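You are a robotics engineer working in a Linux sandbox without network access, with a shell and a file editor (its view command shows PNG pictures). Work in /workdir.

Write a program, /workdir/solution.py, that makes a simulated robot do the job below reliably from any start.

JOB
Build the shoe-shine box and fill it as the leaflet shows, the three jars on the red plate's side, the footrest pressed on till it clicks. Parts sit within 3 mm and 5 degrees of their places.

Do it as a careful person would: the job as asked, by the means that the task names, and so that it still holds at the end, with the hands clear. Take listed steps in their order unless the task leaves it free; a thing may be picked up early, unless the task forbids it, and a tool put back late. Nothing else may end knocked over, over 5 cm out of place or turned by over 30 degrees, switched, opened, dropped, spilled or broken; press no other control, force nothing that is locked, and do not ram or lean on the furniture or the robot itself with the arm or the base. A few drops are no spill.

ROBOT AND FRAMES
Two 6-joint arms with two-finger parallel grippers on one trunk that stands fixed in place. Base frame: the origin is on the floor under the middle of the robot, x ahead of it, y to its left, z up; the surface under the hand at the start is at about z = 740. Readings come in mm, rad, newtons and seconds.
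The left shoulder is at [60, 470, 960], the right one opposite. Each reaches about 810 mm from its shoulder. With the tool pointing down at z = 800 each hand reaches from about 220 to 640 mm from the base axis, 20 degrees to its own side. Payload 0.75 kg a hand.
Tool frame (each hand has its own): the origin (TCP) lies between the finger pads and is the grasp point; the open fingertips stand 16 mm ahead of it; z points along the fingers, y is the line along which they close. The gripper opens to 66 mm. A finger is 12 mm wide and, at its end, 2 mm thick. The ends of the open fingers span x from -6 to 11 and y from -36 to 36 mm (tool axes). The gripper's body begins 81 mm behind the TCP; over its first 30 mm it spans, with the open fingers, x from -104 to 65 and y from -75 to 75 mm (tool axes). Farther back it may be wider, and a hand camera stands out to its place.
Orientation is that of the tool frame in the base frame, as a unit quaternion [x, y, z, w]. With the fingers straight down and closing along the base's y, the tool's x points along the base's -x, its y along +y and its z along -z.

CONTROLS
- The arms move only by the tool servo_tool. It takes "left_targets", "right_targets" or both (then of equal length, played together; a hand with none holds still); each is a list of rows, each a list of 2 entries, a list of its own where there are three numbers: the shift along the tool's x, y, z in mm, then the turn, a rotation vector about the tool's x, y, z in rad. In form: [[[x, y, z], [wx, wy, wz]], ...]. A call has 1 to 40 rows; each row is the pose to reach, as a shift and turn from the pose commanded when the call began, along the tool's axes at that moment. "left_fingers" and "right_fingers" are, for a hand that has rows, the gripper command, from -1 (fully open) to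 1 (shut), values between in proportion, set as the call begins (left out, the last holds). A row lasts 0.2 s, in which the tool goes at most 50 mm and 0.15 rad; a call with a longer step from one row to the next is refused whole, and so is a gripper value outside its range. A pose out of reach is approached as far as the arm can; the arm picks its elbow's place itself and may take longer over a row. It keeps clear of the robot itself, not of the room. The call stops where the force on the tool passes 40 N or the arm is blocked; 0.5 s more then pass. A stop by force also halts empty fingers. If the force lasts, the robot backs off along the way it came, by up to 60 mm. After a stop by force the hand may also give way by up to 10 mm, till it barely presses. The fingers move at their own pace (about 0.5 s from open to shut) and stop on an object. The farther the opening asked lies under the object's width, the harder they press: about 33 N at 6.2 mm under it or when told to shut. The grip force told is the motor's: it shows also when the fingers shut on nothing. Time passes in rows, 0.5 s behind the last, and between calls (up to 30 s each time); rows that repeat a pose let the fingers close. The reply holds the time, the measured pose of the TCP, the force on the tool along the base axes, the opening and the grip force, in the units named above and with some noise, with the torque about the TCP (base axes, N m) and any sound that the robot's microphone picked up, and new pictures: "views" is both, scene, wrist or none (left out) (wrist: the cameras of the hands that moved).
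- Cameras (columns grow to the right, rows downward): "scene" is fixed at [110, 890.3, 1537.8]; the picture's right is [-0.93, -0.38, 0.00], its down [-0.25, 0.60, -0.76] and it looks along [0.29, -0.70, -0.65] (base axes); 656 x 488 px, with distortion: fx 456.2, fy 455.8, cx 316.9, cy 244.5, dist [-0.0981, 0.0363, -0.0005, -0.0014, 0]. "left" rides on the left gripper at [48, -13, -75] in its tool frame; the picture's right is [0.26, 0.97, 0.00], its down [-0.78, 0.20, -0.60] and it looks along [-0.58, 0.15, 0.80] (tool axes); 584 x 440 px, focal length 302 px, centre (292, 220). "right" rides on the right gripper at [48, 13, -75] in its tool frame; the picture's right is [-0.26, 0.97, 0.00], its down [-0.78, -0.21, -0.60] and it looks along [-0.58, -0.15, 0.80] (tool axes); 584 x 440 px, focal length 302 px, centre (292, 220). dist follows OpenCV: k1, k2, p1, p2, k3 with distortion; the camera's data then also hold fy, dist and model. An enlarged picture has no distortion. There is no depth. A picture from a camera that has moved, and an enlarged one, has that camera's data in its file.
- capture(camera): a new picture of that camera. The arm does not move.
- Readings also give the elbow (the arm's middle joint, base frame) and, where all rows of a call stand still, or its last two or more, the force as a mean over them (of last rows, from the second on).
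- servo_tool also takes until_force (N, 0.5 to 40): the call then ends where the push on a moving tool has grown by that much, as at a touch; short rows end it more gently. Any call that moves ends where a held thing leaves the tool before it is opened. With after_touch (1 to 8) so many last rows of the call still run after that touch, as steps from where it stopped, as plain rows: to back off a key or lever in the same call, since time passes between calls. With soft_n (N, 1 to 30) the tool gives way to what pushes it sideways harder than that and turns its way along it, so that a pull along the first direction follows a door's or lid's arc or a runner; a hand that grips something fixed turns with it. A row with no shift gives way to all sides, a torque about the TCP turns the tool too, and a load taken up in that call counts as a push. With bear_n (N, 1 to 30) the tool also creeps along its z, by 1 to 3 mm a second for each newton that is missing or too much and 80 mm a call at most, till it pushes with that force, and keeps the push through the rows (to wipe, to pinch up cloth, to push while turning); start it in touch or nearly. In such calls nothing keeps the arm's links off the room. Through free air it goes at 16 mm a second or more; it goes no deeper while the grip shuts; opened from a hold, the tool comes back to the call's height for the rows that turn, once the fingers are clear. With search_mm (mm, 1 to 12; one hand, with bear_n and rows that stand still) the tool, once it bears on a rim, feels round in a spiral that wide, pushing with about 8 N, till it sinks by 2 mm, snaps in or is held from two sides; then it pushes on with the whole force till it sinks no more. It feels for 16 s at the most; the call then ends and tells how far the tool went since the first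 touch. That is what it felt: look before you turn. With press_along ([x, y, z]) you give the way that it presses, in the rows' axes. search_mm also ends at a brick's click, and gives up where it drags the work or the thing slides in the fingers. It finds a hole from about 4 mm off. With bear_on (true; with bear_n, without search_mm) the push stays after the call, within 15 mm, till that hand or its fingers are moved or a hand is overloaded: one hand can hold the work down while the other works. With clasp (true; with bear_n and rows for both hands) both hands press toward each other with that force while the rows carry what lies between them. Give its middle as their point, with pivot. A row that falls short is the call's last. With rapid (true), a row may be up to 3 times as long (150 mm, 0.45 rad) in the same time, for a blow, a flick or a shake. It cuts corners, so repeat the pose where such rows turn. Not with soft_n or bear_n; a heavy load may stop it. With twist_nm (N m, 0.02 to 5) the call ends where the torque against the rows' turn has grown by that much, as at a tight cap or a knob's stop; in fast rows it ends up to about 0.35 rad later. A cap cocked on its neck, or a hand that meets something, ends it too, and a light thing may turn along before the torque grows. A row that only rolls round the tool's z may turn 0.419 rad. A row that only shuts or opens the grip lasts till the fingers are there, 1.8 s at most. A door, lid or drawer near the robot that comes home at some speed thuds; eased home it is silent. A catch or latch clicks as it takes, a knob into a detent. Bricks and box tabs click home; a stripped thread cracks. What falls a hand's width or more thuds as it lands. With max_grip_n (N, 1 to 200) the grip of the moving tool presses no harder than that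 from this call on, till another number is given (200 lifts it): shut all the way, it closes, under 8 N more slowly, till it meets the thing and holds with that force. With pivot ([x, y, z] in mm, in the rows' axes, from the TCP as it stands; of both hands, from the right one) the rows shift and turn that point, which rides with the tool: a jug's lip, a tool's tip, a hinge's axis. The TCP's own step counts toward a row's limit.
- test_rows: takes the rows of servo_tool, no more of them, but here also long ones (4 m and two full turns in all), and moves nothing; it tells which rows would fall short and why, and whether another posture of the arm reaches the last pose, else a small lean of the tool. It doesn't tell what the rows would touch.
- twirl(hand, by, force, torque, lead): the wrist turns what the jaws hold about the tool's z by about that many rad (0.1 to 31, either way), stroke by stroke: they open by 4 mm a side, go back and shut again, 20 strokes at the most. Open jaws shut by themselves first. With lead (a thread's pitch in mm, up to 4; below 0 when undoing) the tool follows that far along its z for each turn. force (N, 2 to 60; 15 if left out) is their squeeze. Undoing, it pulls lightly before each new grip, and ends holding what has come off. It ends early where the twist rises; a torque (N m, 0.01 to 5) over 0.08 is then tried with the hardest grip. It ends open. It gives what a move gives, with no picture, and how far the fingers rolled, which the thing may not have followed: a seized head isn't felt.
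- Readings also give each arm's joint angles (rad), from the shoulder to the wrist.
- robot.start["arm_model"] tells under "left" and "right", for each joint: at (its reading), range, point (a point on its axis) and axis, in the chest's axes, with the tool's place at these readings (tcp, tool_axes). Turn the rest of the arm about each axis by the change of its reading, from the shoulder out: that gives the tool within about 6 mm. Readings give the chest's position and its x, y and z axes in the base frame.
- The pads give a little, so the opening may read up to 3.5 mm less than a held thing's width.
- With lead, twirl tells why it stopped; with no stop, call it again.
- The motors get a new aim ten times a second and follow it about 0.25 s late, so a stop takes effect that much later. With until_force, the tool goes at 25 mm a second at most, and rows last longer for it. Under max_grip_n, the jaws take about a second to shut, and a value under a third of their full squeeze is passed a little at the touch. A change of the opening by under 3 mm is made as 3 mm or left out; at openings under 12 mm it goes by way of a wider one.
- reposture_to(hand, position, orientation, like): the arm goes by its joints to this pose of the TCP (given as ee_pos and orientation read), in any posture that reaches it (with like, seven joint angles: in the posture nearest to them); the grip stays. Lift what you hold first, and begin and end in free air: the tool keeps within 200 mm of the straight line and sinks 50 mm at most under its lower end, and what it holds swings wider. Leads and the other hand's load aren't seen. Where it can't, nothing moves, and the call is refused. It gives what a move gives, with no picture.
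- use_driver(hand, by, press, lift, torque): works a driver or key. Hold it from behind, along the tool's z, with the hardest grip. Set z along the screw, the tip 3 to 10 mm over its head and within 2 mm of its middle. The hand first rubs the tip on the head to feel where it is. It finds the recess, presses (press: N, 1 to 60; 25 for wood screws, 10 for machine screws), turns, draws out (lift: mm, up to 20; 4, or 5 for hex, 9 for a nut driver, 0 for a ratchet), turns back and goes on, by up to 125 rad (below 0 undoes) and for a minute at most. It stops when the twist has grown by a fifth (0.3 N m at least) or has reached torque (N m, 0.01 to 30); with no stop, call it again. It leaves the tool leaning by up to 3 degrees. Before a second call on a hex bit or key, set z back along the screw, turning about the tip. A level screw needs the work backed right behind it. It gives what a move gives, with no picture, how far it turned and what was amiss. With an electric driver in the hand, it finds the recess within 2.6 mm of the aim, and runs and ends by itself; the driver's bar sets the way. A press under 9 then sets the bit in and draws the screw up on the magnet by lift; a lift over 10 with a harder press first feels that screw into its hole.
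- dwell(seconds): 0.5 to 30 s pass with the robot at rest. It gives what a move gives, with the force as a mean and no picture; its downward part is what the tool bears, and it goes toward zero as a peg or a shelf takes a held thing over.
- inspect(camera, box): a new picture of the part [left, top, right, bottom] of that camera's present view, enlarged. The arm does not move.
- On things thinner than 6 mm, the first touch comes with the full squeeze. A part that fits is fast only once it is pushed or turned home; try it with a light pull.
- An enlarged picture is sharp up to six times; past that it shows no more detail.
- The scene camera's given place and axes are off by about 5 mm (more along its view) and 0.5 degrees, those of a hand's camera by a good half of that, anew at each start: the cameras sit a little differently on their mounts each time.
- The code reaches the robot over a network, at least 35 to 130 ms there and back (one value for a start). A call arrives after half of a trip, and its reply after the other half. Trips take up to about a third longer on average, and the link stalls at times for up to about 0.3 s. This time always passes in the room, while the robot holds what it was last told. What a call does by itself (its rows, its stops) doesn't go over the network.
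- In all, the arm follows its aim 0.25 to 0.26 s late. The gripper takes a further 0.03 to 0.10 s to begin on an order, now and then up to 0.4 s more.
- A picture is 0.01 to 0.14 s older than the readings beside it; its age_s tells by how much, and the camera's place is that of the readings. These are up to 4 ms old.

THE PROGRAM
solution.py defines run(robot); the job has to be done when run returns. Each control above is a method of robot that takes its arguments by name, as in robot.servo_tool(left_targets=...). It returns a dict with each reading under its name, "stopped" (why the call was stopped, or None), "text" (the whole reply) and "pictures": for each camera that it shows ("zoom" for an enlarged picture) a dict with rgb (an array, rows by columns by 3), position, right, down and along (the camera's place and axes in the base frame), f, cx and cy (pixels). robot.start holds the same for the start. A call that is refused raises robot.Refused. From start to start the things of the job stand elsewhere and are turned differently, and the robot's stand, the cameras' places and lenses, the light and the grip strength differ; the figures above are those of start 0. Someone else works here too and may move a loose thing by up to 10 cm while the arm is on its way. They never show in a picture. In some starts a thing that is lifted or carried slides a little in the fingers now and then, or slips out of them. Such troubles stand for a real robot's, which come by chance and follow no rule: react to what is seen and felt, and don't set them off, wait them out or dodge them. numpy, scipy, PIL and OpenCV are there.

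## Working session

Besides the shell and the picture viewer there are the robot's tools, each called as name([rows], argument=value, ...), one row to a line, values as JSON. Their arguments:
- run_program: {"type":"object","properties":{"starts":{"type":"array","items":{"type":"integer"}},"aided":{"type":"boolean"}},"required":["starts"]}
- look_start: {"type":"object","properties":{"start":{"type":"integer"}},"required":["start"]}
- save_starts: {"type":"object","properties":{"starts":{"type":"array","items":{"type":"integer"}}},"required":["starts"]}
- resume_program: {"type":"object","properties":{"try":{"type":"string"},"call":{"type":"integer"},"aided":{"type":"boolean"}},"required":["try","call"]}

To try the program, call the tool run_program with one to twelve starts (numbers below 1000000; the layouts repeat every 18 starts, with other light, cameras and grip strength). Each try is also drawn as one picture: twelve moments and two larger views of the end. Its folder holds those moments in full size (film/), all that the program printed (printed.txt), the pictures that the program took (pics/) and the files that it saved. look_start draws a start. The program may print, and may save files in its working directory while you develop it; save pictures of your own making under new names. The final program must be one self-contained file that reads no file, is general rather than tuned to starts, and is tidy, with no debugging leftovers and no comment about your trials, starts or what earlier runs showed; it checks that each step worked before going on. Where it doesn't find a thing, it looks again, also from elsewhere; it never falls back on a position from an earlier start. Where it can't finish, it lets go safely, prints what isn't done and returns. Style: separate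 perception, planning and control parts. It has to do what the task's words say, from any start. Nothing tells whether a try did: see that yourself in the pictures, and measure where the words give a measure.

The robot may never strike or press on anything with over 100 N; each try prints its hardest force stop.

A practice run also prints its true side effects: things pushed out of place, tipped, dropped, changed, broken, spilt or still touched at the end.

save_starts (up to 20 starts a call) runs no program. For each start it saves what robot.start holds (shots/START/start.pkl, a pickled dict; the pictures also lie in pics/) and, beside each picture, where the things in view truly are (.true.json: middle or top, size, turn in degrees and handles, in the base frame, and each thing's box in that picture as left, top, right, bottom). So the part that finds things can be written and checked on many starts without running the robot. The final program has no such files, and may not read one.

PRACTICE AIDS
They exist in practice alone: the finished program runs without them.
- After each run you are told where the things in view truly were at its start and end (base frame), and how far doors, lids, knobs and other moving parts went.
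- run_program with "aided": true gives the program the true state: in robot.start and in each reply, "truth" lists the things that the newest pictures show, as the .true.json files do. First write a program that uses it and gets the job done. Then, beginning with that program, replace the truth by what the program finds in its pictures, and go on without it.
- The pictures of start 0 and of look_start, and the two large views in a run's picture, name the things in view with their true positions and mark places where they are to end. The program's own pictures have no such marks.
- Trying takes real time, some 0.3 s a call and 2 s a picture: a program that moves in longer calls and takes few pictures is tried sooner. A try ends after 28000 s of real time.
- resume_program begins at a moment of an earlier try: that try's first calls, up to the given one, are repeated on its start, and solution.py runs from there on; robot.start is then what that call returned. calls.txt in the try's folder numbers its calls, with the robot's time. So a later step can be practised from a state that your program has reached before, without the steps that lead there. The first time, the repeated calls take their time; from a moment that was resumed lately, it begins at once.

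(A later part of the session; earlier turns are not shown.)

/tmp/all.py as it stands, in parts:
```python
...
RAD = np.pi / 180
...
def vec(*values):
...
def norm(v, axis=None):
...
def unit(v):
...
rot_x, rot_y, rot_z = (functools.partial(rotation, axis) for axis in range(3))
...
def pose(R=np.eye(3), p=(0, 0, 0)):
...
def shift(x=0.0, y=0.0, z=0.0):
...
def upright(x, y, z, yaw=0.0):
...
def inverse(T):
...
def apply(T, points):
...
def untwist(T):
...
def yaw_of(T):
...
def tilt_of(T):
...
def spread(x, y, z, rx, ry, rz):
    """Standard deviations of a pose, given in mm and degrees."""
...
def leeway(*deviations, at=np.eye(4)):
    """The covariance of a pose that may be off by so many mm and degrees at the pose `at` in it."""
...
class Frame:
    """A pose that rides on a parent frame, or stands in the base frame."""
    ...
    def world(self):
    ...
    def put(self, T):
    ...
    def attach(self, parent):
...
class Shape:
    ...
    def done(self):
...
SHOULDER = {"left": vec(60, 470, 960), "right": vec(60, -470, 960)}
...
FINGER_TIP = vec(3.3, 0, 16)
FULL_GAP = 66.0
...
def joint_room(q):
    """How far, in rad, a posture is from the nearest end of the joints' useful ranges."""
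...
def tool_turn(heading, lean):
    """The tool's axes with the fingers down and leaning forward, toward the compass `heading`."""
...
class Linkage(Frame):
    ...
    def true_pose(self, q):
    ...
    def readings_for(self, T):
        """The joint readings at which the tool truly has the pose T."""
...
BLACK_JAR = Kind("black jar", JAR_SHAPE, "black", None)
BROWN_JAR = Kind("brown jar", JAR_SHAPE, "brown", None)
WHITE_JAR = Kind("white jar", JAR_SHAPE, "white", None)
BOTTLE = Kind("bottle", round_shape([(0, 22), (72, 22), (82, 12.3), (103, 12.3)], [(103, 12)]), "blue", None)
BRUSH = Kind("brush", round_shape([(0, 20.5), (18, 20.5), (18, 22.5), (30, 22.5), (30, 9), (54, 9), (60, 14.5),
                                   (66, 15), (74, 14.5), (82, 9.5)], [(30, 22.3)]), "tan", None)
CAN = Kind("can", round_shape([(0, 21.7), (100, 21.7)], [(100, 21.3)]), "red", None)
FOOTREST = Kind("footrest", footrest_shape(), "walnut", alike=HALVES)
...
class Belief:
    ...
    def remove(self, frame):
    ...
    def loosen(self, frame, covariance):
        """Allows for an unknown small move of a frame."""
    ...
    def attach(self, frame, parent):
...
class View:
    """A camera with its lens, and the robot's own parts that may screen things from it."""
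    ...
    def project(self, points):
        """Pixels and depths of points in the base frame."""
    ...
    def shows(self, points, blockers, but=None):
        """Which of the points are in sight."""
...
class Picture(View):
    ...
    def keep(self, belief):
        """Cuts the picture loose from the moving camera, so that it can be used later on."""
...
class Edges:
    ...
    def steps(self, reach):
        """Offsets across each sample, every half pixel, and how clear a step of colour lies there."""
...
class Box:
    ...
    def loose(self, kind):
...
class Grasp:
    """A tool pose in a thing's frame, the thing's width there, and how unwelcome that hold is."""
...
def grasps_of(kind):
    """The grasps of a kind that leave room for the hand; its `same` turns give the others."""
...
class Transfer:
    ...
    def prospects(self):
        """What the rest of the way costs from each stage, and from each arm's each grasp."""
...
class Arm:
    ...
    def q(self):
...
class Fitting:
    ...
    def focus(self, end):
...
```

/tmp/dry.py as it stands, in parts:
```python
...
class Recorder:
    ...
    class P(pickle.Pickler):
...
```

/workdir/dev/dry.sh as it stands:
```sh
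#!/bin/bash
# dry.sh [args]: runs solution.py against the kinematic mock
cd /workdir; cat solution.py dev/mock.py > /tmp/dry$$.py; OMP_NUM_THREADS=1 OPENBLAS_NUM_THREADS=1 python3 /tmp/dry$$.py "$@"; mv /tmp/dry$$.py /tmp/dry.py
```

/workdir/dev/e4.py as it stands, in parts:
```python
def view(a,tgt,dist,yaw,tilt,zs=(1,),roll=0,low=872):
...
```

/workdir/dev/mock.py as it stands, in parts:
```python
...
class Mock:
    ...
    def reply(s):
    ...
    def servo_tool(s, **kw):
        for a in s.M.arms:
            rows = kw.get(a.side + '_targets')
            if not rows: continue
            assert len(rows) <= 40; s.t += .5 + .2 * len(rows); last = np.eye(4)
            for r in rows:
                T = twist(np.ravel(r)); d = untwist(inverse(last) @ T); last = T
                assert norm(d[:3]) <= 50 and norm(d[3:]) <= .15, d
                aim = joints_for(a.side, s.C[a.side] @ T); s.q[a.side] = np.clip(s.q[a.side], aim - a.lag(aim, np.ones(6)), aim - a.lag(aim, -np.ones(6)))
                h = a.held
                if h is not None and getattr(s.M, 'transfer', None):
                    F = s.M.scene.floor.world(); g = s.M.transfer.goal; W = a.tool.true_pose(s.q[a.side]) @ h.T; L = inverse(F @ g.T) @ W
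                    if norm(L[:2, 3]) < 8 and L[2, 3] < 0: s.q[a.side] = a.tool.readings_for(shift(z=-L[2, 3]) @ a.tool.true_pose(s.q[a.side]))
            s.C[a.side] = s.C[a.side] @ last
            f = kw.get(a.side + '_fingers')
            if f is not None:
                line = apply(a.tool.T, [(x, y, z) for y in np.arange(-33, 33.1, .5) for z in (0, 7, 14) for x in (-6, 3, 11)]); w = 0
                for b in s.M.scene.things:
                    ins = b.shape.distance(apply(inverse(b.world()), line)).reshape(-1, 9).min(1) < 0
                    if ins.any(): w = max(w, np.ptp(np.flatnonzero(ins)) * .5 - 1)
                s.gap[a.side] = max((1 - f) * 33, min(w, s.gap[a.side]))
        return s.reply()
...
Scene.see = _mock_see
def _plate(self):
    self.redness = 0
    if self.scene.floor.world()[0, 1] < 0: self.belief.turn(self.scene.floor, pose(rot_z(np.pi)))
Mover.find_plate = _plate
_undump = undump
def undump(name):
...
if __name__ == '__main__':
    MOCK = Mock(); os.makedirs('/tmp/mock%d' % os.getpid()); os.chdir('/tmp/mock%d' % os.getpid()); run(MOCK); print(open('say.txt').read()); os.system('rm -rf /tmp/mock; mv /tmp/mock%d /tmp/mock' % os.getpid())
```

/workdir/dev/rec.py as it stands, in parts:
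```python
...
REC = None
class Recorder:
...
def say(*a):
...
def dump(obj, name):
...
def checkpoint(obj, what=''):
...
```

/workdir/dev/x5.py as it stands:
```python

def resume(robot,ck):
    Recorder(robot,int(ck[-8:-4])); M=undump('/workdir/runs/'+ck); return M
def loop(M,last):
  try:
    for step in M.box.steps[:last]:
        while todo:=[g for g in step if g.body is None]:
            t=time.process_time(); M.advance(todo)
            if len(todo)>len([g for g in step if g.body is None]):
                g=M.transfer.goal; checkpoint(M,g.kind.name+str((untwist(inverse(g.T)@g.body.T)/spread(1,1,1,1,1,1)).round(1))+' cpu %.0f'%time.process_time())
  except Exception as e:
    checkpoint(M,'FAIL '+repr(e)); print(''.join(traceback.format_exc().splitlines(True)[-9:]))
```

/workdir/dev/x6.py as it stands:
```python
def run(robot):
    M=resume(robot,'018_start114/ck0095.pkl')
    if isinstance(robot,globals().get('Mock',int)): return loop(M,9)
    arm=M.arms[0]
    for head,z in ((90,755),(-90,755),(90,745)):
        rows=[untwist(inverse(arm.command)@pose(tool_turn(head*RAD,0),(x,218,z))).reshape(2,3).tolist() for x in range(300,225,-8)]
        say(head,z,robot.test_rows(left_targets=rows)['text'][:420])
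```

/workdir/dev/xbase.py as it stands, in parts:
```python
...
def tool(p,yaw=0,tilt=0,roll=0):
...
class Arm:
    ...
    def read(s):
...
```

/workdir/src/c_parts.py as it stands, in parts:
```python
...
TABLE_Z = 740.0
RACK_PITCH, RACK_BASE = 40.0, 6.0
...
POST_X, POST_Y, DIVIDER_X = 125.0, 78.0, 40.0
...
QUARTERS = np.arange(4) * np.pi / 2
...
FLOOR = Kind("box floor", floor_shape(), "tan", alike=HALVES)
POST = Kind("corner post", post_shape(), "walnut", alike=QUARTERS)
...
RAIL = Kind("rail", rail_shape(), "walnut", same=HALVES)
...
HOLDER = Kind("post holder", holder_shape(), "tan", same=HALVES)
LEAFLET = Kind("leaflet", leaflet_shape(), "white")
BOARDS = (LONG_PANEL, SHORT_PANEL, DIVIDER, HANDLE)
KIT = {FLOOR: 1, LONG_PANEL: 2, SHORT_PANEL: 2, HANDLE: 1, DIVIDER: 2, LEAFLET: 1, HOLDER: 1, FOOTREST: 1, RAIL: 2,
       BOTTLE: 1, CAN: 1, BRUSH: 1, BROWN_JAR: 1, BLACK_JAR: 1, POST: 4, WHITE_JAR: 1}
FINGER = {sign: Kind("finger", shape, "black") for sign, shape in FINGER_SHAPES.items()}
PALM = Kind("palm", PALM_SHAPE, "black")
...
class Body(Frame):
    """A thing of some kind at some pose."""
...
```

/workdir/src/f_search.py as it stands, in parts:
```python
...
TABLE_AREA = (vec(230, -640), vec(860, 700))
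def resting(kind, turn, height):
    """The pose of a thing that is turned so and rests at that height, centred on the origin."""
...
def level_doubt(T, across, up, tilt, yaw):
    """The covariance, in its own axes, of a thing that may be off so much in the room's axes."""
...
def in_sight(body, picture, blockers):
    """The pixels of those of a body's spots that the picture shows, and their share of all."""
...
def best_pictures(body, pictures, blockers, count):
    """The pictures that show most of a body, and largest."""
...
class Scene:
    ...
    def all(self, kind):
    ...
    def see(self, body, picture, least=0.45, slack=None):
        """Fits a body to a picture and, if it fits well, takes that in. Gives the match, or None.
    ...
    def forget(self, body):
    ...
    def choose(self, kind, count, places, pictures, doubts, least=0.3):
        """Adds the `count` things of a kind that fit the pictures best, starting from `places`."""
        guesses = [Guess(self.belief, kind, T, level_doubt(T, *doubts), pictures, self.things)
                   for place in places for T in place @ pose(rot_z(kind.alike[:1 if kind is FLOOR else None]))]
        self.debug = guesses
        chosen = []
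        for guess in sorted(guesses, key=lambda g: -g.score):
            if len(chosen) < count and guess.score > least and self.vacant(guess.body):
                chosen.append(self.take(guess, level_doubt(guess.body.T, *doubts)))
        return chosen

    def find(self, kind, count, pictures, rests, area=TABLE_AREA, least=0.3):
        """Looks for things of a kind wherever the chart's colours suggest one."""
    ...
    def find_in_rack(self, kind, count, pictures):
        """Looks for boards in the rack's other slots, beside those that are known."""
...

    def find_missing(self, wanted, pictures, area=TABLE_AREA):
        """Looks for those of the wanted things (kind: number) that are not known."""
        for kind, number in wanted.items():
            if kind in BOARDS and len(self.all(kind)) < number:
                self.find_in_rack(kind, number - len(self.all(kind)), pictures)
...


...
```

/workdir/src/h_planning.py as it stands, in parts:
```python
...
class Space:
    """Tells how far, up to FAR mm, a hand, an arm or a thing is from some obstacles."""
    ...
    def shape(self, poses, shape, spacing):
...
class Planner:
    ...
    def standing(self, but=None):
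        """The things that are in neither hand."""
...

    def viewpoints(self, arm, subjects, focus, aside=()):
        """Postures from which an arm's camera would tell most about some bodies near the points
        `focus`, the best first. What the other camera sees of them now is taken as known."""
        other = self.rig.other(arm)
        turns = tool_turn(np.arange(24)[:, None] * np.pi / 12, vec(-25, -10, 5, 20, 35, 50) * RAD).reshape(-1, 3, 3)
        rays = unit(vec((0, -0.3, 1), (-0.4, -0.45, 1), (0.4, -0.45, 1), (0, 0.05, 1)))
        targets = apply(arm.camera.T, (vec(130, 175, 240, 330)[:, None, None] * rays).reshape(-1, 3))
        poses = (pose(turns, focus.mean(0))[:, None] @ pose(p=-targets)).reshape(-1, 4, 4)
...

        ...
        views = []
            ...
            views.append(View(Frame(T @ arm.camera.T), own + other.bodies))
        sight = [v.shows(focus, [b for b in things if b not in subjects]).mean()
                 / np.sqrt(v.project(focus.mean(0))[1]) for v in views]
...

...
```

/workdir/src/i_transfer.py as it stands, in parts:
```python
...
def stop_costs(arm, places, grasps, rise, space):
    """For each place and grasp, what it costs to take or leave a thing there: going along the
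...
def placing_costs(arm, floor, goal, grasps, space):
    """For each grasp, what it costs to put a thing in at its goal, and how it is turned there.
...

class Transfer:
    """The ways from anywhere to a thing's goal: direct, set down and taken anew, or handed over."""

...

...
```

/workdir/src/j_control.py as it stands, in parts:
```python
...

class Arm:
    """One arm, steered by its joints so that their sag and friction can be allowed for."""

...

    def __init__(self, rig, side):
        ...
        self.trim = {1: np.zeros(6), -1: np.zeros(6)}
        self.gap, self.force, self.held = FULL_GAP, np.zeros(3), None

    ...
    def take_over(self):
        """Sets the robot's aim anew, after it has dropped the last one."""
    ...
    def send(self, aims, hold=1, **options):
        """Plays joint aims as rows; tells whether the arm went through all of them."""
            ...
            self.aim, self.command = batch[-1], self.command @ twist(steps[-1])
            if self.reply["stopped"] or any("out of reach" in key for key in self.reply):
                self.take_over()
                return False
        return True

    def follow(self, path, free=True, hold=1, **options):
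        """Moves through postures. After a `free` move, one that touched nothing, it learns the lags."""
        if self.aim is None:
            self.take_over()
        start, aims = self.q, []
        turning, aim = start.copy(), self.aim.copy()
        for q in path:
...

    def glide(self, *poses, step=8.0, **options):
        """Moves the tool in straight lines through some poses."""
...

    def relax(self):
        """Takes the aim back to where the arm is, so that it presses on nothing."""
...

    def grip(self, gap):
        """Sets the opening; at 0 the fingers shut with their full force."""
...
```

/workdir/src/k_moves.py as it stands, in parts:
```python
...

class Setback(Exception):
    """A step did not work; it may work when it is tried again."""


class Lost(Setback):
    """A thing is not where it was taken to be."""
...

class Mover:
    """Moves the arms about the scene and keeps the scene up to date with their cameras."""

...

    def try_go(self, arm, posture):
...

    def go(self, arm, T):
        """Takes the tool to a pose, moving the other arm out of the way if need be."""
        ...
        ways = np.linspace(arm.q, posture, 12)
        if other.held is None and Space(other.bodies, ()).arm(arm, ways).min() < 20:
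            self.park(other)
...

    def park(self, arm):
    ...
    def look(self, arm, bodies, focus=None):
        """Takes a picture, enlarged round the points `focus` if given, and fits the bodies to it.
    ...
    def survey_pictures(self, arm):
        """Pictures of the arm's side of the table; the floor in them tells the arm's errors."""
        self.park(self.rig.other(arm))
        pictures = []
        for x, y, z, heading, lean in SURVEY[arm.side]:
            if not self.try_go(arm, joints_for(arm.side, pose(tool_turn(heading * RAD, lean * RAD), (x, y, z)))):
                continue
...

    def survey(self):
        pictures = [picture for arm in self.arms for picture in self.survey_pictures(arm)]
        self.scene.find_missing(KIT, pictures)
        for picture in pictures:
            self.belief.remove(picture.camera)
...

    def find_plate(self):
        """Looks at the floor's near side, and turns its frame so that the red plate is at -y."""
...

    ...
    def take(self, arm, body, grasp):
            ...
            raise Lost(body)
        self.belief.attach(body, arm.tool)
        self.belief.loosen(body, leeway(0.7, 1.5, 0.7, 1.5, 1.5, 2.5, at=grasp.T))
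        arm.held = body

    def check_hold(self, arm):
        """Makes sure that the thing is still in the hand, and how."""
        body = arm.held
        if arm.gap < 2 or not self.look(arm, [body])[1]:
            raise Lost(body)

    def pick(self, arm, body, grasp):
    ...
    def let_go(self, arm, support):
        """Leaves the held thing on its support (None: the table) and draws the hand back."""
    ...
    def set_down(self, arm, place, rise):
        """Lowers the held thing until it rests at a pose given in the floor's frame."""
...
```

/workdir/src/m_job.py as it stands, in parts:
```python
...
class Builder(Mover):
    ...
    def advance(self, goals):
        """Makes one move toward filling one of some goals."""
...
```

```bash
cd /workdir && python3 - <<'E'
s=open('src/k_moves.py').read()
old=s[s.index("class Setback("):s.index("class Mover:")]
s=s.replace(old,"")
exceptions=old
s=s.replace('''        self.belief.attach(body, arm.tool)
''','''        arm.hold_gap = arm.gap
        self.belief.attach(body, arm.tool)
''')
s=s.replace('''        body = arm.held
        if arm.gap < 2 or not self.look(arm, [body])[1]:
            raise Lost(body)
''','''        if not self.look(arm, [arm.held])[1]:
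            raise Lost(arm.held)
''')
s=s.replace('''    def find_plate(self):''','''    def pictures_round(self, place):
        """Pictures of the table round a place, from different sides."""
        pictures = []
        for arm in self.arms:
            postures = self.planner.overviews(arm, place) if arm.held is None else []
            if postures:
                self.park(self.rig.other(arm))
                arm.grip(FULL_GAP)
            for posture in postures:
                if self.try_go(arm, posture):
                    pictures.append(self.look(arm, [self.scene.floor])[0])
                    pictures[-1].keep(self.belief)
        return pictures

    def search(self, place):
        """Looks for what is missing, first round a place and then all over the table."""
        pictures = self.pictures_round(place)
        self.scene.review(pictures)
        self.scene.find_missing(NEEDED, pictures, (place[:2] - 170, place[:2] + 170), fallen=True)
        if self.scene.missing(NEEDED):
            pictures += [picture for arm in self.arms if arm.held is None for picture in self.survey_pictures(arm)]
            self.scene.find_missing(NEEDED, pictures, fallen=True)
        for picture in pictures:
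            self.belief.remove(picture.camera)
        return pictures

    def find_plate(self):''')
s=s.replace('''        self.scene.find_missing(KIT, pictures)
        for picture''','''        self.scene.find_missing(KIT, pictures)
        for picture''')
s=s.replace('''        self.park(self.rig.other(arm))
        pictures = []
        for x, y''','''        self.park(self.rig.other(arm))
        arm.grip(FULL_GAP)
        pictures = []
        for x, y''')
s+='''
    def move_aside(self, body, offset):
        """Takes a thing and sets it down again a little way off."""
        places, grasps = np.array([body.world(), shift(*offset) @ body.world()]), grasps_of(body.kind)
        space = Space(self.planner.standing(body))
        cost, arm, turn, k = min(((costs.min(), arm, *np.unravel_index(costs.argmin(), costs.shape)) for arm in self.arms
                                  for costs in [stop_costs(arm, places[:, None] @ pose(rot_z(body.kind.same)), grasps, 30, space).sum(0)
                                                + [g.cost for g in grasps]]), key=lambda option: option[0])
        if cost == np.inf:
            raise Setback(f"the {body.kind.name} cannot be moved aside")
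        self.pick(arm, body, Grasp(pose(rot_z(body.kind.same[turn])) @ grasps[k].T, grasps[k].width))
        self.set_down(arm, inverse(self.scene.floor.world()) @ places[1], 20)
        self.let_go(arm, None)

    def drag_floor(self, offset):
        """Draws the bare floor along with the shut fingertips in its two near holes."""
        floor, hooks = self.scene.floor, {}
        for arm in self.arms:
            hook = self.planner.hook(arm)
            arm.grip(FULL_GAP / 2)
            self.go(arm, shift(z=40) @ floor.world() @ hook, alone=False)
            self.look(arm, [floor])
            arm.grip(0)
            arm.glide(shift(z=12) @ floor.world() @ hook)
            for _ in range(5):
                arm.glide(floor.world() @ hook, step=3, free=False)
                if (arm.tool.T - floor.world() @ hook)[2, 3] < 3:
                    break
                arm.glide(shift(z=10) @ floor.world() @ hook, free=False)
            hooks[arm] = floor.world() @ hook
        length, way = norm(offset), unit(offset)
        for _ in range(int(length / 3) + 10):
            gone = min((arm.tool.T - hooks[arm])[:2, 3] @ way for arm in self.arms)
            say('drag', [(arm.tool.T - hooks[arm])[:3, 3] for arm in self.arms], [a.force for a in self.arms])
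            if gone > length + 1:
                break
            for arm in self.arms:
                arm.strive(shift(*way * min(gone + 6, length + 5)) @ hooks[arm])
        for arm in self.arms:
            arm.relax()
        self.belief.loosen(floor, leeway(3, 3, 0.1, 0.05, 0.05, 1.5))
        floor.put(shift(*np.mean([(arm.tool.T - hooks[arm])[:2, 3] for arm in self.arms], axis=0) - 2 * way) @ floor.T)
        for arm in self.arms:
            arm.glide(shift(z=70) @ arm.tool.T, free=False)
            arm.grip(FULL_GAP)
            if not self.look(arm, [floor])[1]:
                raise Lost(floor)
'''
s=s.replace('''    def go(self, arm, T):''','''    def go(self, arm, T, alone=True):''').replace("if other.held is None and Space","if alone and other.held is None and Space")
open('src/k_moves.py','w').write(s)

s=open('src/j_control.py').read()
s=s.replace("class Arm:",exceptions+"class Arm:")
s=s.replace("self.gap, self.force, self.held = FULL_GAP, np.zeros(3), None","self.gap, self.force, self.held, self.hold_gap = FULL_GAP, np.zeros(3), None, 0.0")
s=s.replace('''            if self.reply["stopped"] or any("out of reach" in key for key in self.reply):
                self.take_over()
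                return False
''','''            cut_short = self.reply["stopped"] or any("out of reach" in key for key in self.reply)
            if cut_short:
                self.take_over()
            if self.held is not None and self.gap < 0.4 * self.hold_gap:
                raise Lost(self.held)
            if cut_short:
                return False
''')
s=s.replace('''    def relax(self):''','''    def strive(self, T):
        """Moves the aim on by most of what the tool lacks of a pose, so that its push builds up."""
        self.send([self.aim + 0.7 * (self.tool.readings_for(T) - self.q)])

    def relax(self):''')
s=s.replace('''        if self.aim is None:
            self.take_over()
        return self.send([self.aim], hold=2, **{self.side + "_fingers": round(1 - 2 * gap / FULL_GAP, 3)})''','''        if self.aim is None:
            self.take_over()
        if gap == 0 or abs(gap - self.gap) > 1:
            self.send([self.aim], hold=2, **{self.side + "_fingers": round(1 - 2 * gap / FULL_GAP, 3)})''')
open('src/j_control.py','w').write(s)

s=open('src/c_parts.py').read()
s=s.replace('''FINGER = {sign''','''NEEDED = {kind: number for kind, number in KIT.items() if kind not in (LEAFLET, HOLDER)}
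FINGER = {sign''')
open('src/c_parts.py','w').write(s)

s=open('src/f_search.py').read()
s=s[:s.index("    def find_missing(")]+'''    def missing(self, wanted):
        """How many of the wanted things (kind: number) are not known."""
        return {kind: number - len(self.all(kind)) for kind, number in wanted.items() if len(self.all(kind)) < number}

    def find_missing(self, wanted, pictures, area=TABLE_AREA, fallen=False):
        """Looks for the missing things; `fallen` ones may lie any way up, also on the box's floor."""
        for kind, number in self.missing(wanted).items():
            if kind in BOARDS:
                number -= len(self.find_in_rack(kind, number, pictures))
            if number:
                self.find(kind, number, pictures, rests_of(kind, fallen), area)

    def review(self, pictures):
        """Forgets the loose things that these pictures should show and do not."""
        for body in [body for body in self.things if body.parent is None and body.kind in NEEDED]:
            telling = [p for p in best_pictures(body, pictures, self.things, 3) if in_sight(body, p, self.things)[1] > 0.6]
            slack = level_doubt(body.T, 4, 0.3, 0.3, 4)
            if len(telling) > 1 and not any([self.see(body, picture, 0.35, slack) for picture in telling]):
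                self.forget(body)


def rests_of(kind, fallen=False):
    """How a thing may stand or lie on the table."""
    if kind is FLOOR:
        return [upright(0, 0, TABLE_Z + 20)]
    if not fallen:
        turns = [np.eye(3), rot_y(np.pi / 2)][:1 + (kind is POST)]
        return [resting(kind, turn, TABLE_Z + RACK_BASE * (kind in BOARDS)) for turn in turns]
    turns = [np.eye(3), rot_x(np.pi / 2)]
    return [resting(kind, turn, TABLE_Z + height) for turn in turns for height in (0, 20)]
'''
s=s.replace("        self.debug = guesses\n","")
open('src/f_search.py','w').write(s)

s=open('src/h_planning.py').read()
s=s.replace('''    def viewpoints(self, arm, subjects, focus, aside=()):''','''    def hook(self, arm):
        """The tool's pose in the floor's frame with its fingertips in the hole nearest to its shoulder."""
        floor = self.scene.floor.world()
        holes = apply(floor, [(x, y, -6) for x in (-POST_X, POST_X) for y in (-POST_Y, POST_Y)])
        hole = holes[norm(holes - SHOULDER[arm.side], 1).argmin()]
        poses = pose(tool_turn(QUARTERS[:, None] + yaw_of(floor), vec(0, 10) * RAD).reshape(-1, 3, 3), hole) @ pose(p=-FINGER_TIP)
        ease = np.minimum(joint_room(arm.tool.readings_for(poses)), 0.3) - 2 * (1 + poses[:, 2, 2])
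        return inverse(floor) @ poses[ease.argmax()]

    def _views(self, arm, target, distances, aside=()):
        """Free postures in which an arm's camera looks at a point, and their views."""
        other = self.rig.other(arm)
        turns = tool_turn(np.arange(24)[:, None] * np.pi / 12, vec(-25, -10, 5, 20, 35, 50) * RAD).reshape(-1, 3, 3)
        rays = unit(vec((0, -0.3, 1), (-0.4, -0.45, 1), (0.4, -0.45, 1), (0, 0.05, 1)))
        targets = apply(arm.camera.T, (vec(*distances)[:, None, None] * rays).reshape(-1, 3))
        postures = arm.tool.readings_for((pose(turns, target)[:, None] @ pose(p=-targets)).reshape(-1, 4, 4))
        postures = self.rng.permutation(postures[joint_room(postures) > 0.08])[:500]
        space = Space([b for b in self.scene.things if b is not arm.held] + list(aside))
        postures = postures[space.arm(arm, postures) > 20][:150]
        views = []
        for T in arm.tool.true_pose(postures):
            own = [Body(b.kind, T @ b.T) for b in (*arm.fingers.values(), arm.held) if b is not None]
            views.append(View(Frame(T @ arm.camera.T), own + list(aside[:len(other.bodies)])))
        return postures, views

    def overviews(self, arm, place, count=4):
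        """Some postures, high up, from which an arm's camera sees the table round a place."""
        ground = np.r_[place[:2], TABLE_Z + 22]
        postures, views = self._views(arm, ground, (280, 340, 400))
        points = ground + np.c_[self.rng.normal(size=(80, 2)) * 65, np.zeros(80)]
        sights = [view.shows(points, self.scene.things) / view.project(ground)[1] for view in views]
        eyes = np.reshape([view.camera.T[:3, 3] for view in views], (-1, 3))
        usable = arm.tool.true_pose(postures)[:, 2, 3] > TABLE_Z + 180
        chosen, wanted = [], np.ones(len(points))
        while usable.any() and len(chosen) < count:
            best = np.argmax(np.where(usable, np.array(sights) @ wanted, -1))
            chosen.append(postures[best])
            wanted[sights[best] > 0] *= 0.4
            usable &= norm(eyes - eyes[best], 1) > 90
        return chosen

    def viewpoints(self, arm, subjects, focus, aside=()):''')
old=s[s.index("        other = self.rig.other(arm)\n        turns = tool_turn(np.arange(24)[:, None] * np.pi / 12, vec(-25, -10, 5, 20, 35, 50) * RAD).reshape(-1, 3, 3)\n        rays = unit(vec((0, -0.3, 1), (-0.4, -0.45, 1), (0.4, -0.45, 1), (0, 0.05, 1)))\n        targets = apply(arm.camera.T, (vec(130"):s.index("        sight = [v.shows(focus")]
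s=s.replace(old,'''        other = self.rig.other(arm)
        postures, views = self._views(arm, focus.mean(0), (130, 175, 240, 330), other.bodies + list(aside))
        things = [b for b in self.scene.things if b is not arm.held]
''')
open('src/h_planning.py','w').write(s)

s=open('src/i_transfer.py').read()
s=s.replace('''class Transfer:
''','''def goal_costs(arms, floor, goals, some):
    """What it would cost to fill some of the goals, each in its turn, with the floor at that pose."""
    built, costs = [Body(FLOOR, floor)], {}
    for goal in goals:
        if goal in some:
            costs[goal] = min(placing_costs(arm, floor, goal, grasps_of(goal.kind), Space(built))[0].min() for arm in arms)
        built.append(Body(goal.kind, floor @ goal.T))
    return costs


def floor_move(arms, scene, goals):
    """How far to draw the floor so that all goals are in reach, and which rails are in its way."""
    def trouble(costs):
        return sum(np.clip(cost - 2.2, 0, 10) for cost in costs.values())

    floor = scene.floor.world()
    costs = goal_costs(arms, floor, goals, goals)
    hard = [goal for goal in goals if costs[goal] > 2.2]
    options = [(trouble(costs) - 2.5, vec(0, 0), [])]
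    for length, bearing in itertools.product((25, 40, 55, 70), vec(0, -30, 30, -60, 60) * RAD):
        offset = -length * vec(np.cos(bearing), np.sin(bearing))
        there = shift(*offset) @ floor
        near = [body for body in scene.things if body is not scene.floor and Space([body], ()).shape(
            there[None], FLOOR.shape, 8)[0] < (27 if body.kind in (RAIL, *BOARDS) else 12)]
        effort = length / 40 + 0.7 * len(near)
        movable = all(body.kind is RAIL and body.world()[0, 3] + offset[0] > 272 for body in near)
        if movable and effort < min(option[0] for option in options):
            options.append((effort + trouble(goal_costs(arms, there, goals, hard)), offset, near))
    for _, offset, near in sorted(options, key=lambda option: option[0]):
        if not offset.any() or max(goal_costs(arms, shift(*offset) @ floor, goals, goals).values()) < np.inf:
            return offset, near


class Transfer:
''')
open('src/i_transfer.py','w').write(s)

s=open('src/m_job.py').read()
s+='''
    def make_room(self):
        """Draws the floor nearer if some of the box would be out of reach."""
        offset, in_the_way = floor_move(self.arms, self.scene, self.box.goals)
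        say('floor move', offset, len(in_the_way))
        if offset.any():
            for body in in_the_way:
                self.move_aside(body, offset)
            self.drag_floor(offset)

    def recover(self, setback):
        if isinstance(setback, Lost):
            body = setback.body
            place = body.world()[:3, 3]
            for arm in self.arms:
                if arm.held is body:
                    arm.held = None
            self.scene.forget(body)
            pictures = self.search(place)
            say('searched', self.scene.missing(NEEDED), [(b.kind.name, untwist(b.world())) for b in self.scene.things[-1:]])
            dump((self, pictures), 'search%d.pkl' % REC.n)
        for arm in self.arms:
            if arm.held is not None:
                arm.glide(shift(z=60) @ arm.tool.T, free=False)

    def persist(self, action, done, tries):
        """Repeats an action, and gets over its setbacks, until something is done."""
        for _ in range(tries):
            try:
                action()
            except Setback as setback:
                say('SETBACK', setback)
                self.recover(setback)
            if done():
                return
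        raise Setback("too many tries")
'''
open('src/m_job.py','w').write(s)
open('dev/x5.py','w').write('''
def resume(robot,ck):
    Recorder(robot,int(ck[-8:-4])); M=undump('/workdir/runs/'+ck)
    for a in M.arms: a.__dict__.setdefault('hold_gap',0)
    return M
def loop(M,last,room=False):
  try:
    if room: M.make_room(); checkpoint(M,'room')
    for step in M.box.steps[:last]:
        while todo:=[g for g in step if g.body is None]:
            M.persist(lambda: M.advance(todo),lambda: any(g.body for g in todo),12)
            g=M.transfer.goal; checkpoint(M,g.kind.name+str((untwist(inverse(g.T)@g.body.T)/spread(1,1,1,1,1,1)).round(1))+' cpu %.0f'%time.process_time())
    print('through')
  except Exception as e:
    checkpoint(M,'FAIL '+repr(e)); print(''.join(traceback.format_exc().splitlines(True)[-7:]))
''')
open('dev/x6.py','w').write('''
def run(robot):
    if isinstance(robot,globals().get('Mock',int)): M=resume(robot,'scenes/%s_ck0000.pkl'%sys.argv[1])
    else:
        M=Builder(Recorder(robot)); M.survey(); say('missing',{k.name:n for k,n in M.scene.missing(KIT).items()})
    M.find_plate(); checkpoint(M,'surveyed'); loop(M,int(os.environ.get('LAST',8)),True)
''')
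s=open('dev/mock.py').read()
s=s.replace("def _plate(self):\n    self.redness = 0\n    if self.scene.floor.world()[0, 1] < 0:","def _plate(self):\n    if (self.scene.floor.world()[0, 1] < 0) != (sys.argv[1:] == ['12']):")
s=s.replace("_undump = undump","def _norecover(self, e): raise RuntimeError(str(e))\nBuilder.recover = _norecover\n_undump = undump")
s=s.replace("os.system('rm -rf /tmp/mock; mv /tmp/mock%d /tmp/mock' % os.getpid())","os.system('rm -rf /tmp/mock_%s; mv /tmp/mock%d /tmp/mock_%s' % (''.join(sys.argv[1:]), os.getpid(), ''.join(sys.argv[1:])))")
open('dev/mock.py','w').write(s)
E
cat > dev/sum.py <<'E'
# one line per say.txt
import sys,re
for f in sys.argv[1:]:
    out=[]
    for l in open(f):
        w=l.split()
        if len(w)<2: continue
        if w[1]=='pick': out.append(' '+''.join(x[0] for x in w[2:w.index('left' if 'left' in w else 'right')])+':'+('L' if 'left' in w else 'R'))
        elif w[1] in('stage','hand'): out.append('+'+w[1][0].upper())
        elif w[1] in('floor','missing'): out.append(' '+' '.join(w[2:]))
        elif w[1] in('SETBACK','!') or 'FAIL' in l: out.append(' <'+l.strip()[:110]+'>')
        elif 'cpu' in w: cpu=w[w.index('cpu')+1]+'s '+w[0]
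    print(f.split('/')[-2],''.join(out),locals().get('cpu'))
E
dev/build.sh dev/rec.py dev/x5.py dev/x6.py; (dev/dry.sh 1 >/tmp/a 2>&1 & dev/dry.sh 16 >/tmp/b 2>&1; wait); grep -v '^\[' /tmp/a /tmp/b | head -20; python3 dev/sum.py /tmp/mock_{1,16}/say.txt
```

```text
/tmp/a:  File "/tmp/dry4455.py", line 2350, in persist
/tmp/a:    self.recover(setback)
/tmp/a:    ~~~~~~~~~~~~^^^^^^^^^
/tmp/a:  File "/tmp/dry4455.py", line 2487, in _norecover
/tmp/a:    def _norecover(self, e): raise RuntimeError(str(e))
/tmp/a:                             ^^^^^^^^^^^^^^^^^^^^^^^^^^
/tmp/a:RuntimeError: there is no way to take the rail
/tmp/a:
/tmp/a:
/tmp/b:  File "/tmp/dry4456.py", line 2350, in persist
/tmp/b:    self.recover(setback)
/tmp/b:    ~~~~~~~~~~~~^^^^^^^^^
/tmp/b:  File "/tmp/dry4456.py", line 2487, in _norecover
/tmp/b:    def _norecover(self, e): raise RuntimeError(str(e))
/tmp/b:                             ^^^^^^^^^^^^^^^^^^^^^^^^^^
/tmp/b:RuntimeError: there is no way to take the corner post
/tmp/b:
/tmp/b:
mock_1  move [-25. -0.] 2 cp:R cp:R+S cp:L cp:R+S cp:L cp:R+S cp:L+S cp:R lp:L lp:L+S lp:L sp:L sp:L+S sp:R d:L d:L hb:L <[565] SETBACK there is no way to take the rail> <[565] CHECKPOINT FAIL RuntimeError('there is no way to take the rail') t=683> 87s [565]
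mock_16  move [-34.64 20. ] 1 cp:L cp:R cp:R cp:R+S <[152] SETBACK there is no way to take the corner post> <[152] CHECKPOINT FAIL RuntimeError('there is no way to take the corner post') t=185> 67s [132]
```

```bash
cd /workdir && cat > dev/why.py <<'E'
exec(open('/workdir/dev/off.py').read())
M=undump(sorted(glob.glob(sys.argv[1]+'/ck*'))[-1]); goals=[g for g in M.box.goals if g.body is None]; kind=goals[0].kind
print('floor',M.scene.floor.world()[:3,3],yaw_of(M.scene.floor.world())/RAD)
for b in M.box.loose(kind):
  for g in [g for g in goals if g.kind is kind]:
    t0=time.time(); t=Transfer(M.planner,b,g); st={a:stop_costs(a,b.world()@t.turns,t.grasps,30,t.space).min(0) for a in M.arms}
    print(kind.name,b.world()[:3,3].round(1),'tilt %.0f yaw %.0f'%(tilt_of(b.world())/RAD,yaw_of(b.world())/RAD),'goal',(M.scene.floor.world()@g.T)[:2,3].round(),'direct',np.array([v.min() for v in t.direct.values()]),'pick',np.array([v.min() for v in st.values()]),'stages',len(t.stages),'onward',np.array([v.min() for v in t.prospects[1].values()]),'both',np.array([(st[a]+t.prospects[1][a]).min() for a in st]),'%.1fs'%(time.time()-t0))
E
python3 dev/why.py /tmp/mock_1; python3 dev/why.py /tmp/mock_16
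```

```text
floor [476.08  83.29 758.96] -89.69626179789556
rail [317.9 309.  730.7] tilt 0 yaw 103 goal [475. 208.] direct [1.37  inf] pick [inf inf] stages 2 onward [1.37 9.54] both [inf inf] 1.5s
rail [317.9 309.  730.7] tilt 0 yaw 103 goal [477. -42.] direct [2.77 1.41] pick [inf inf] stages 2 onward [2.77 1.41] both [inf inf] 1.4s
rail [320.4 -65.9 730.2] tilt 0 yaw 78 goal [475. 208.] direct [1.37  inf] pick [inf inf] stages 3 onward [1.37 7.86] both [inf inf] 1.5s
rail [320.4 -65.9 730.2] tilt 0 yaw 78 goal [477. -42.] direct [2.77 1.41] pick [inf inf] stages 3 onward [2.77 1.41] both [inf inf] 1.5s
floor [480.74  97.12 759.24] -92.59416888543942
corner post [289.8 -55.  745. ] tilt 90 yaw 0 goal [564. 218.] direct [0.09  inf] pick [inf inf] stages 88 onward [0.09 4.17] both [inf inf] 4.9s
```

```bash
cd /workdir && python3 - <<'E'
s=open('dev/mock.py').read()
old=s[s.index("                if h is not None and getattr"):s.index("            s.C[a.side] = s.C[a.side] @ last")]
new='''                if h is not None:
                    F = s.M.scene.floor.world(); W = a.tool.true_pose(s.q[a.side]) @ h.T; L = inverse(F) @ W; low = apply(W, np.vstack(h.shape.corners))[:, 2].min()
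                    low -= F[2, 3] - (0 if (np.abs(L[:2, 3]) < (145, 98)).all() else 20)
                    if getattr(s.M, 'transfer', None):
                        L = inverse(s.M.transfer.goal.T) @ L
                        if norm(L[:2, 3]) < 8 and not h.kind.round: low = L[2, 3]
                    if low < 0: s.q[a.side] = a.tool.readings_for(shift(z=-low) @ a.tool.true_pose(s.q[a.side]))
'''
s=s.replace(old,new)
s=s.replace("for z in (0, 7, 14) for x in (-6, 3, 11)]","for z in (0, 7, 14) for x in (-4, 3, 9)]")
open('dev/mock.py','w').write(s)
E
cat > dev/dryall.sh <<'E'
#!/bin/bash
cd /workdir; echo "$@" | tr ' ' '\n' | xargs -P2 -I{} sh -c 'dev/dry.sh {} > /tmp/out_{} 2>&1'; for l in "$@"; do python3 dev/sum.py /tmp/mock_$l/say.txt; done
E
chmod +x dev/dryall.sh; time dev/dryall.sh 1 16 2 11 13 14
```

```text
mock_1  move [-25. -0.] 2 cp:R cp:R+S cp:L cp:R+S cp:L cp:R+S cp:L+S cp:R lp:L lp:L+S lp:L sp:L sp:L+S sp:R d:L d:L hb:L r:L r:R bj:R bj:R+S bj:L wj:R b:R+S b:L b:L c:R 142s [785]
mock_16  move [-34.64 20. ] 1 cp:L cp:R cp:R cp:R+S cp:L lp:L lp:L+S lp:L+S lp:L sp:L sp:L d:L d:L hb:L r:L r:L bj:R bj:R+S bj:L wj:R b:R+S b:L c:R <[690] SETBACK there is no way to take the brush> <[690] CHECKPOINT FAIL RuntimeError('there is no way to take the brush') t=832> 175s [690]
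mock_2  move [0. 0.] 0 cp:R cp:R <[44] SETBACK there is no way to take the corner post> <[44] CHECKPOINT FAIL RuntimeError('there is no way to take the corner post') t=55> 21s [44]
mock_11  move [-12.5 21.65] 0 cp:R cp:R+S cp:L cp:R+S cp:L <[141] SETBACK there is no way to take the corner post> <[141] CHECKPOINT FAIL RuntimeError('there is no way to take the corner post') t=182> 65s [141]
mock_13  move [0. 0.] 0 cp:R cp:R cp:R+S cp:L <[87] SETBACK there is no way to take the corner post> <[87] CHECKPOINT FAIL RuntimeError('there is no way to take the corner post') t=117> 34s [87]
mock_14  move [-21.65 12.5 ] 1 cp:R cp:R cp:R+S cp:L cp:R+S cp:L lp:L lp:L+H+S lp:R+S lp:L sp:L sp:L+S sp:R d:L d:L hb:L r:R r:L bj:R wj:R <[643] SETBACK there is no way to take the brown jar> <[643] CHECKPOINT FAIL RuntimeError('there is no way to take the brown jar') t=771> 124s [643]
real	5m58.567s
user	9m43.150s
sys	0m2.139s
```

```bash
cd /workdir && export OMP_NUM_THREADS=1; (for l in 16 2 11; do python3 dev/why.py /tmp/mock_$l; done > /tmp/a & for l in 13 14; do python3 dev/why.py /tmp/mock_$l; done >/tmp/b; wait); cat /tmp/a /tmp/b
```

```text
floor [480.62  97.19 759.24] -92.59416888543942
brush [ 797.2 -254.6  739.3] tilt 0 yaw 0 goal [520.  95.] direct [1.34  inf] pick [inf inf] stages 2 onward [1.34 5.34] both [inf inf] 3.6s
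floor [480.49  92.54 758.72] -92.89849140565715
corner post [ 644.2 -205.3  748.9] tilt 0 yaw 106 goal [409. 221.] direct [ 0. inf] pick [inf inf] stages 24 onward [0.   4.23] both [inf inf] 2.1s
corner post [ 644.2 -205.3  748.9] tilt 0 yaw 106 goal [565. 213.] direct [0.09  inf] pick [inf inf] stages 24 onward [0.09 4.23] both [inf inf] 2.0s
corner post [ 643.8 -103.4  749.6] tilt 0 yaw 132 goal [409. 221.] direct [ 0. inf] pick [inf inf] stages 24 onward [0.   4.23] both [inf inf] 1.9s
corner post [ 643.8 -103.4  749.6] tilt 0 yaw 132 goal [565. 213.] direct [0.09  inf] pick [inf inf] stages 24 onward [0.09 4.23] both [inf inf] 1.9s
floor [485.44 153.79 759.27] -90.31250884907199
corner post [ 760.1 -196.5  750.8] tilt 0 yaw -99 goal [563.  28.] direct [2.66  inf] pick [inf inf] stages 24 onward [2.66 7.62] both [inf inf] 2.1s
floor [453.36  29.94 759.29] -89.91920484296747
corner post [ 444.  -176.3  753.3] tilt 90 yaw -105 goal [531. 155.] direct [0.11  inf] pick [inf inf] stages 88 onward [0.11 4.42] both [inf inf] 5.2s
floor [481.05  29.99 759.24] -83.45737060296464
brown jar [ 709.8 -162.5  738.5] tilt 0 yaw 0 goal [442.  26.] direct [1.08 1.17] pick [inf inf] stages 2 onward [1.08 1.17] both [inf inf] 5.5s
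```

```bash
cd /workdir && cat > dev/p4.py <<'E'
exec(open('/workdir/dev/off.py').read())
# pickups: cost in the full scene, and with nothing else about
for lay in sys.argv[1:]:
    M=undump('/workdir/runs/scenes/%s_ck0000.pkl'%lay); out=[]; order=[POST,RAIL,BROWN_JAR,BLACK_JAR,WHITE_JAR,BRUSH,BOTTLE,CAN,FOOTREST]
    for n,kind in enumerate(order):
      for b in M.scene.all(kind):
        gs=grasps_of(kind); hold=np.array([g.cost for g in gs]); P=b.world()@pose(rot_z(kind.same))
        c=lambda obs: min((stop_costs(a,P,gs,30,Space(obs))+hold).min() for a in M.arms if norm(P[0,:3,3]-SHOULDER[a.side])<900)
        obs=[x for x in M.scene.things if x is not b and x.kind not in order[:n]]; full=c(obs)
        if full>3.5:
            out.append('%s%s%s r%.0f %.1f/%.1f'%(kind.name,b.world()[:3,3].round().astype(int).tolist(),' lying' if tilt_of(b.world())>1 else '',norm((b.world()[:3,3]-SHOULDER['right'])[:2]),full,c([])))
    print(lay,'; '.join(out),flush=True)
E
export OMP_NUM_THREADS=1; (python3 dev/p4.py 0 1 2 3 10 11 > /tmp/a & python3 dev/p4.py 12 13 14 15 16 17 >/tmp/b; wait); cat /tmp/a /tmp/b; python3 - <<'E'
import cv2,numpy as np
ims=[cv2.resize(cv2.imread(f'/workdir/shots/{l}/pics/000_scene.png')[60:330,130:430],None,fx=1.9,fy=1.9,interpolation=cv2.INTER_CUBIC) for l in (16,2,13)]
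cv2.imwrite('/workdir/dev/v/a.png',np.hstack(ims))
E
```

```text
0 corner post[593, 60, 751] r752 inf/inf; brush[733, -136, 739] r752 inf/inf
1 
2 corner post[644, -205, 749] r641 inf/0.7; corner post[644, -103, 750] r689 inf/1.8
3 
10 
11 corner post[760, -197, 751] r752 inf/inf
12 corner post[690, -102, 750] r730 inf/inf; bottle[778, -189, 738] r771 inf/inf
13 corner post[444, -176, 753] lying r483 inf/1.4
14 brown jar[710, -163, 739] r719 inf/2.9; brush[800, -416, 739] r742 inf/inf
15 
16 brush[797, -255, 739] r768 inf/inf
17 corner post[634, -153, 751] r656 inf/2.0; corner post[568, -114, 751] r620 inf/0.5; brown jar[661, -67, 738] r723 inf/3.5
```

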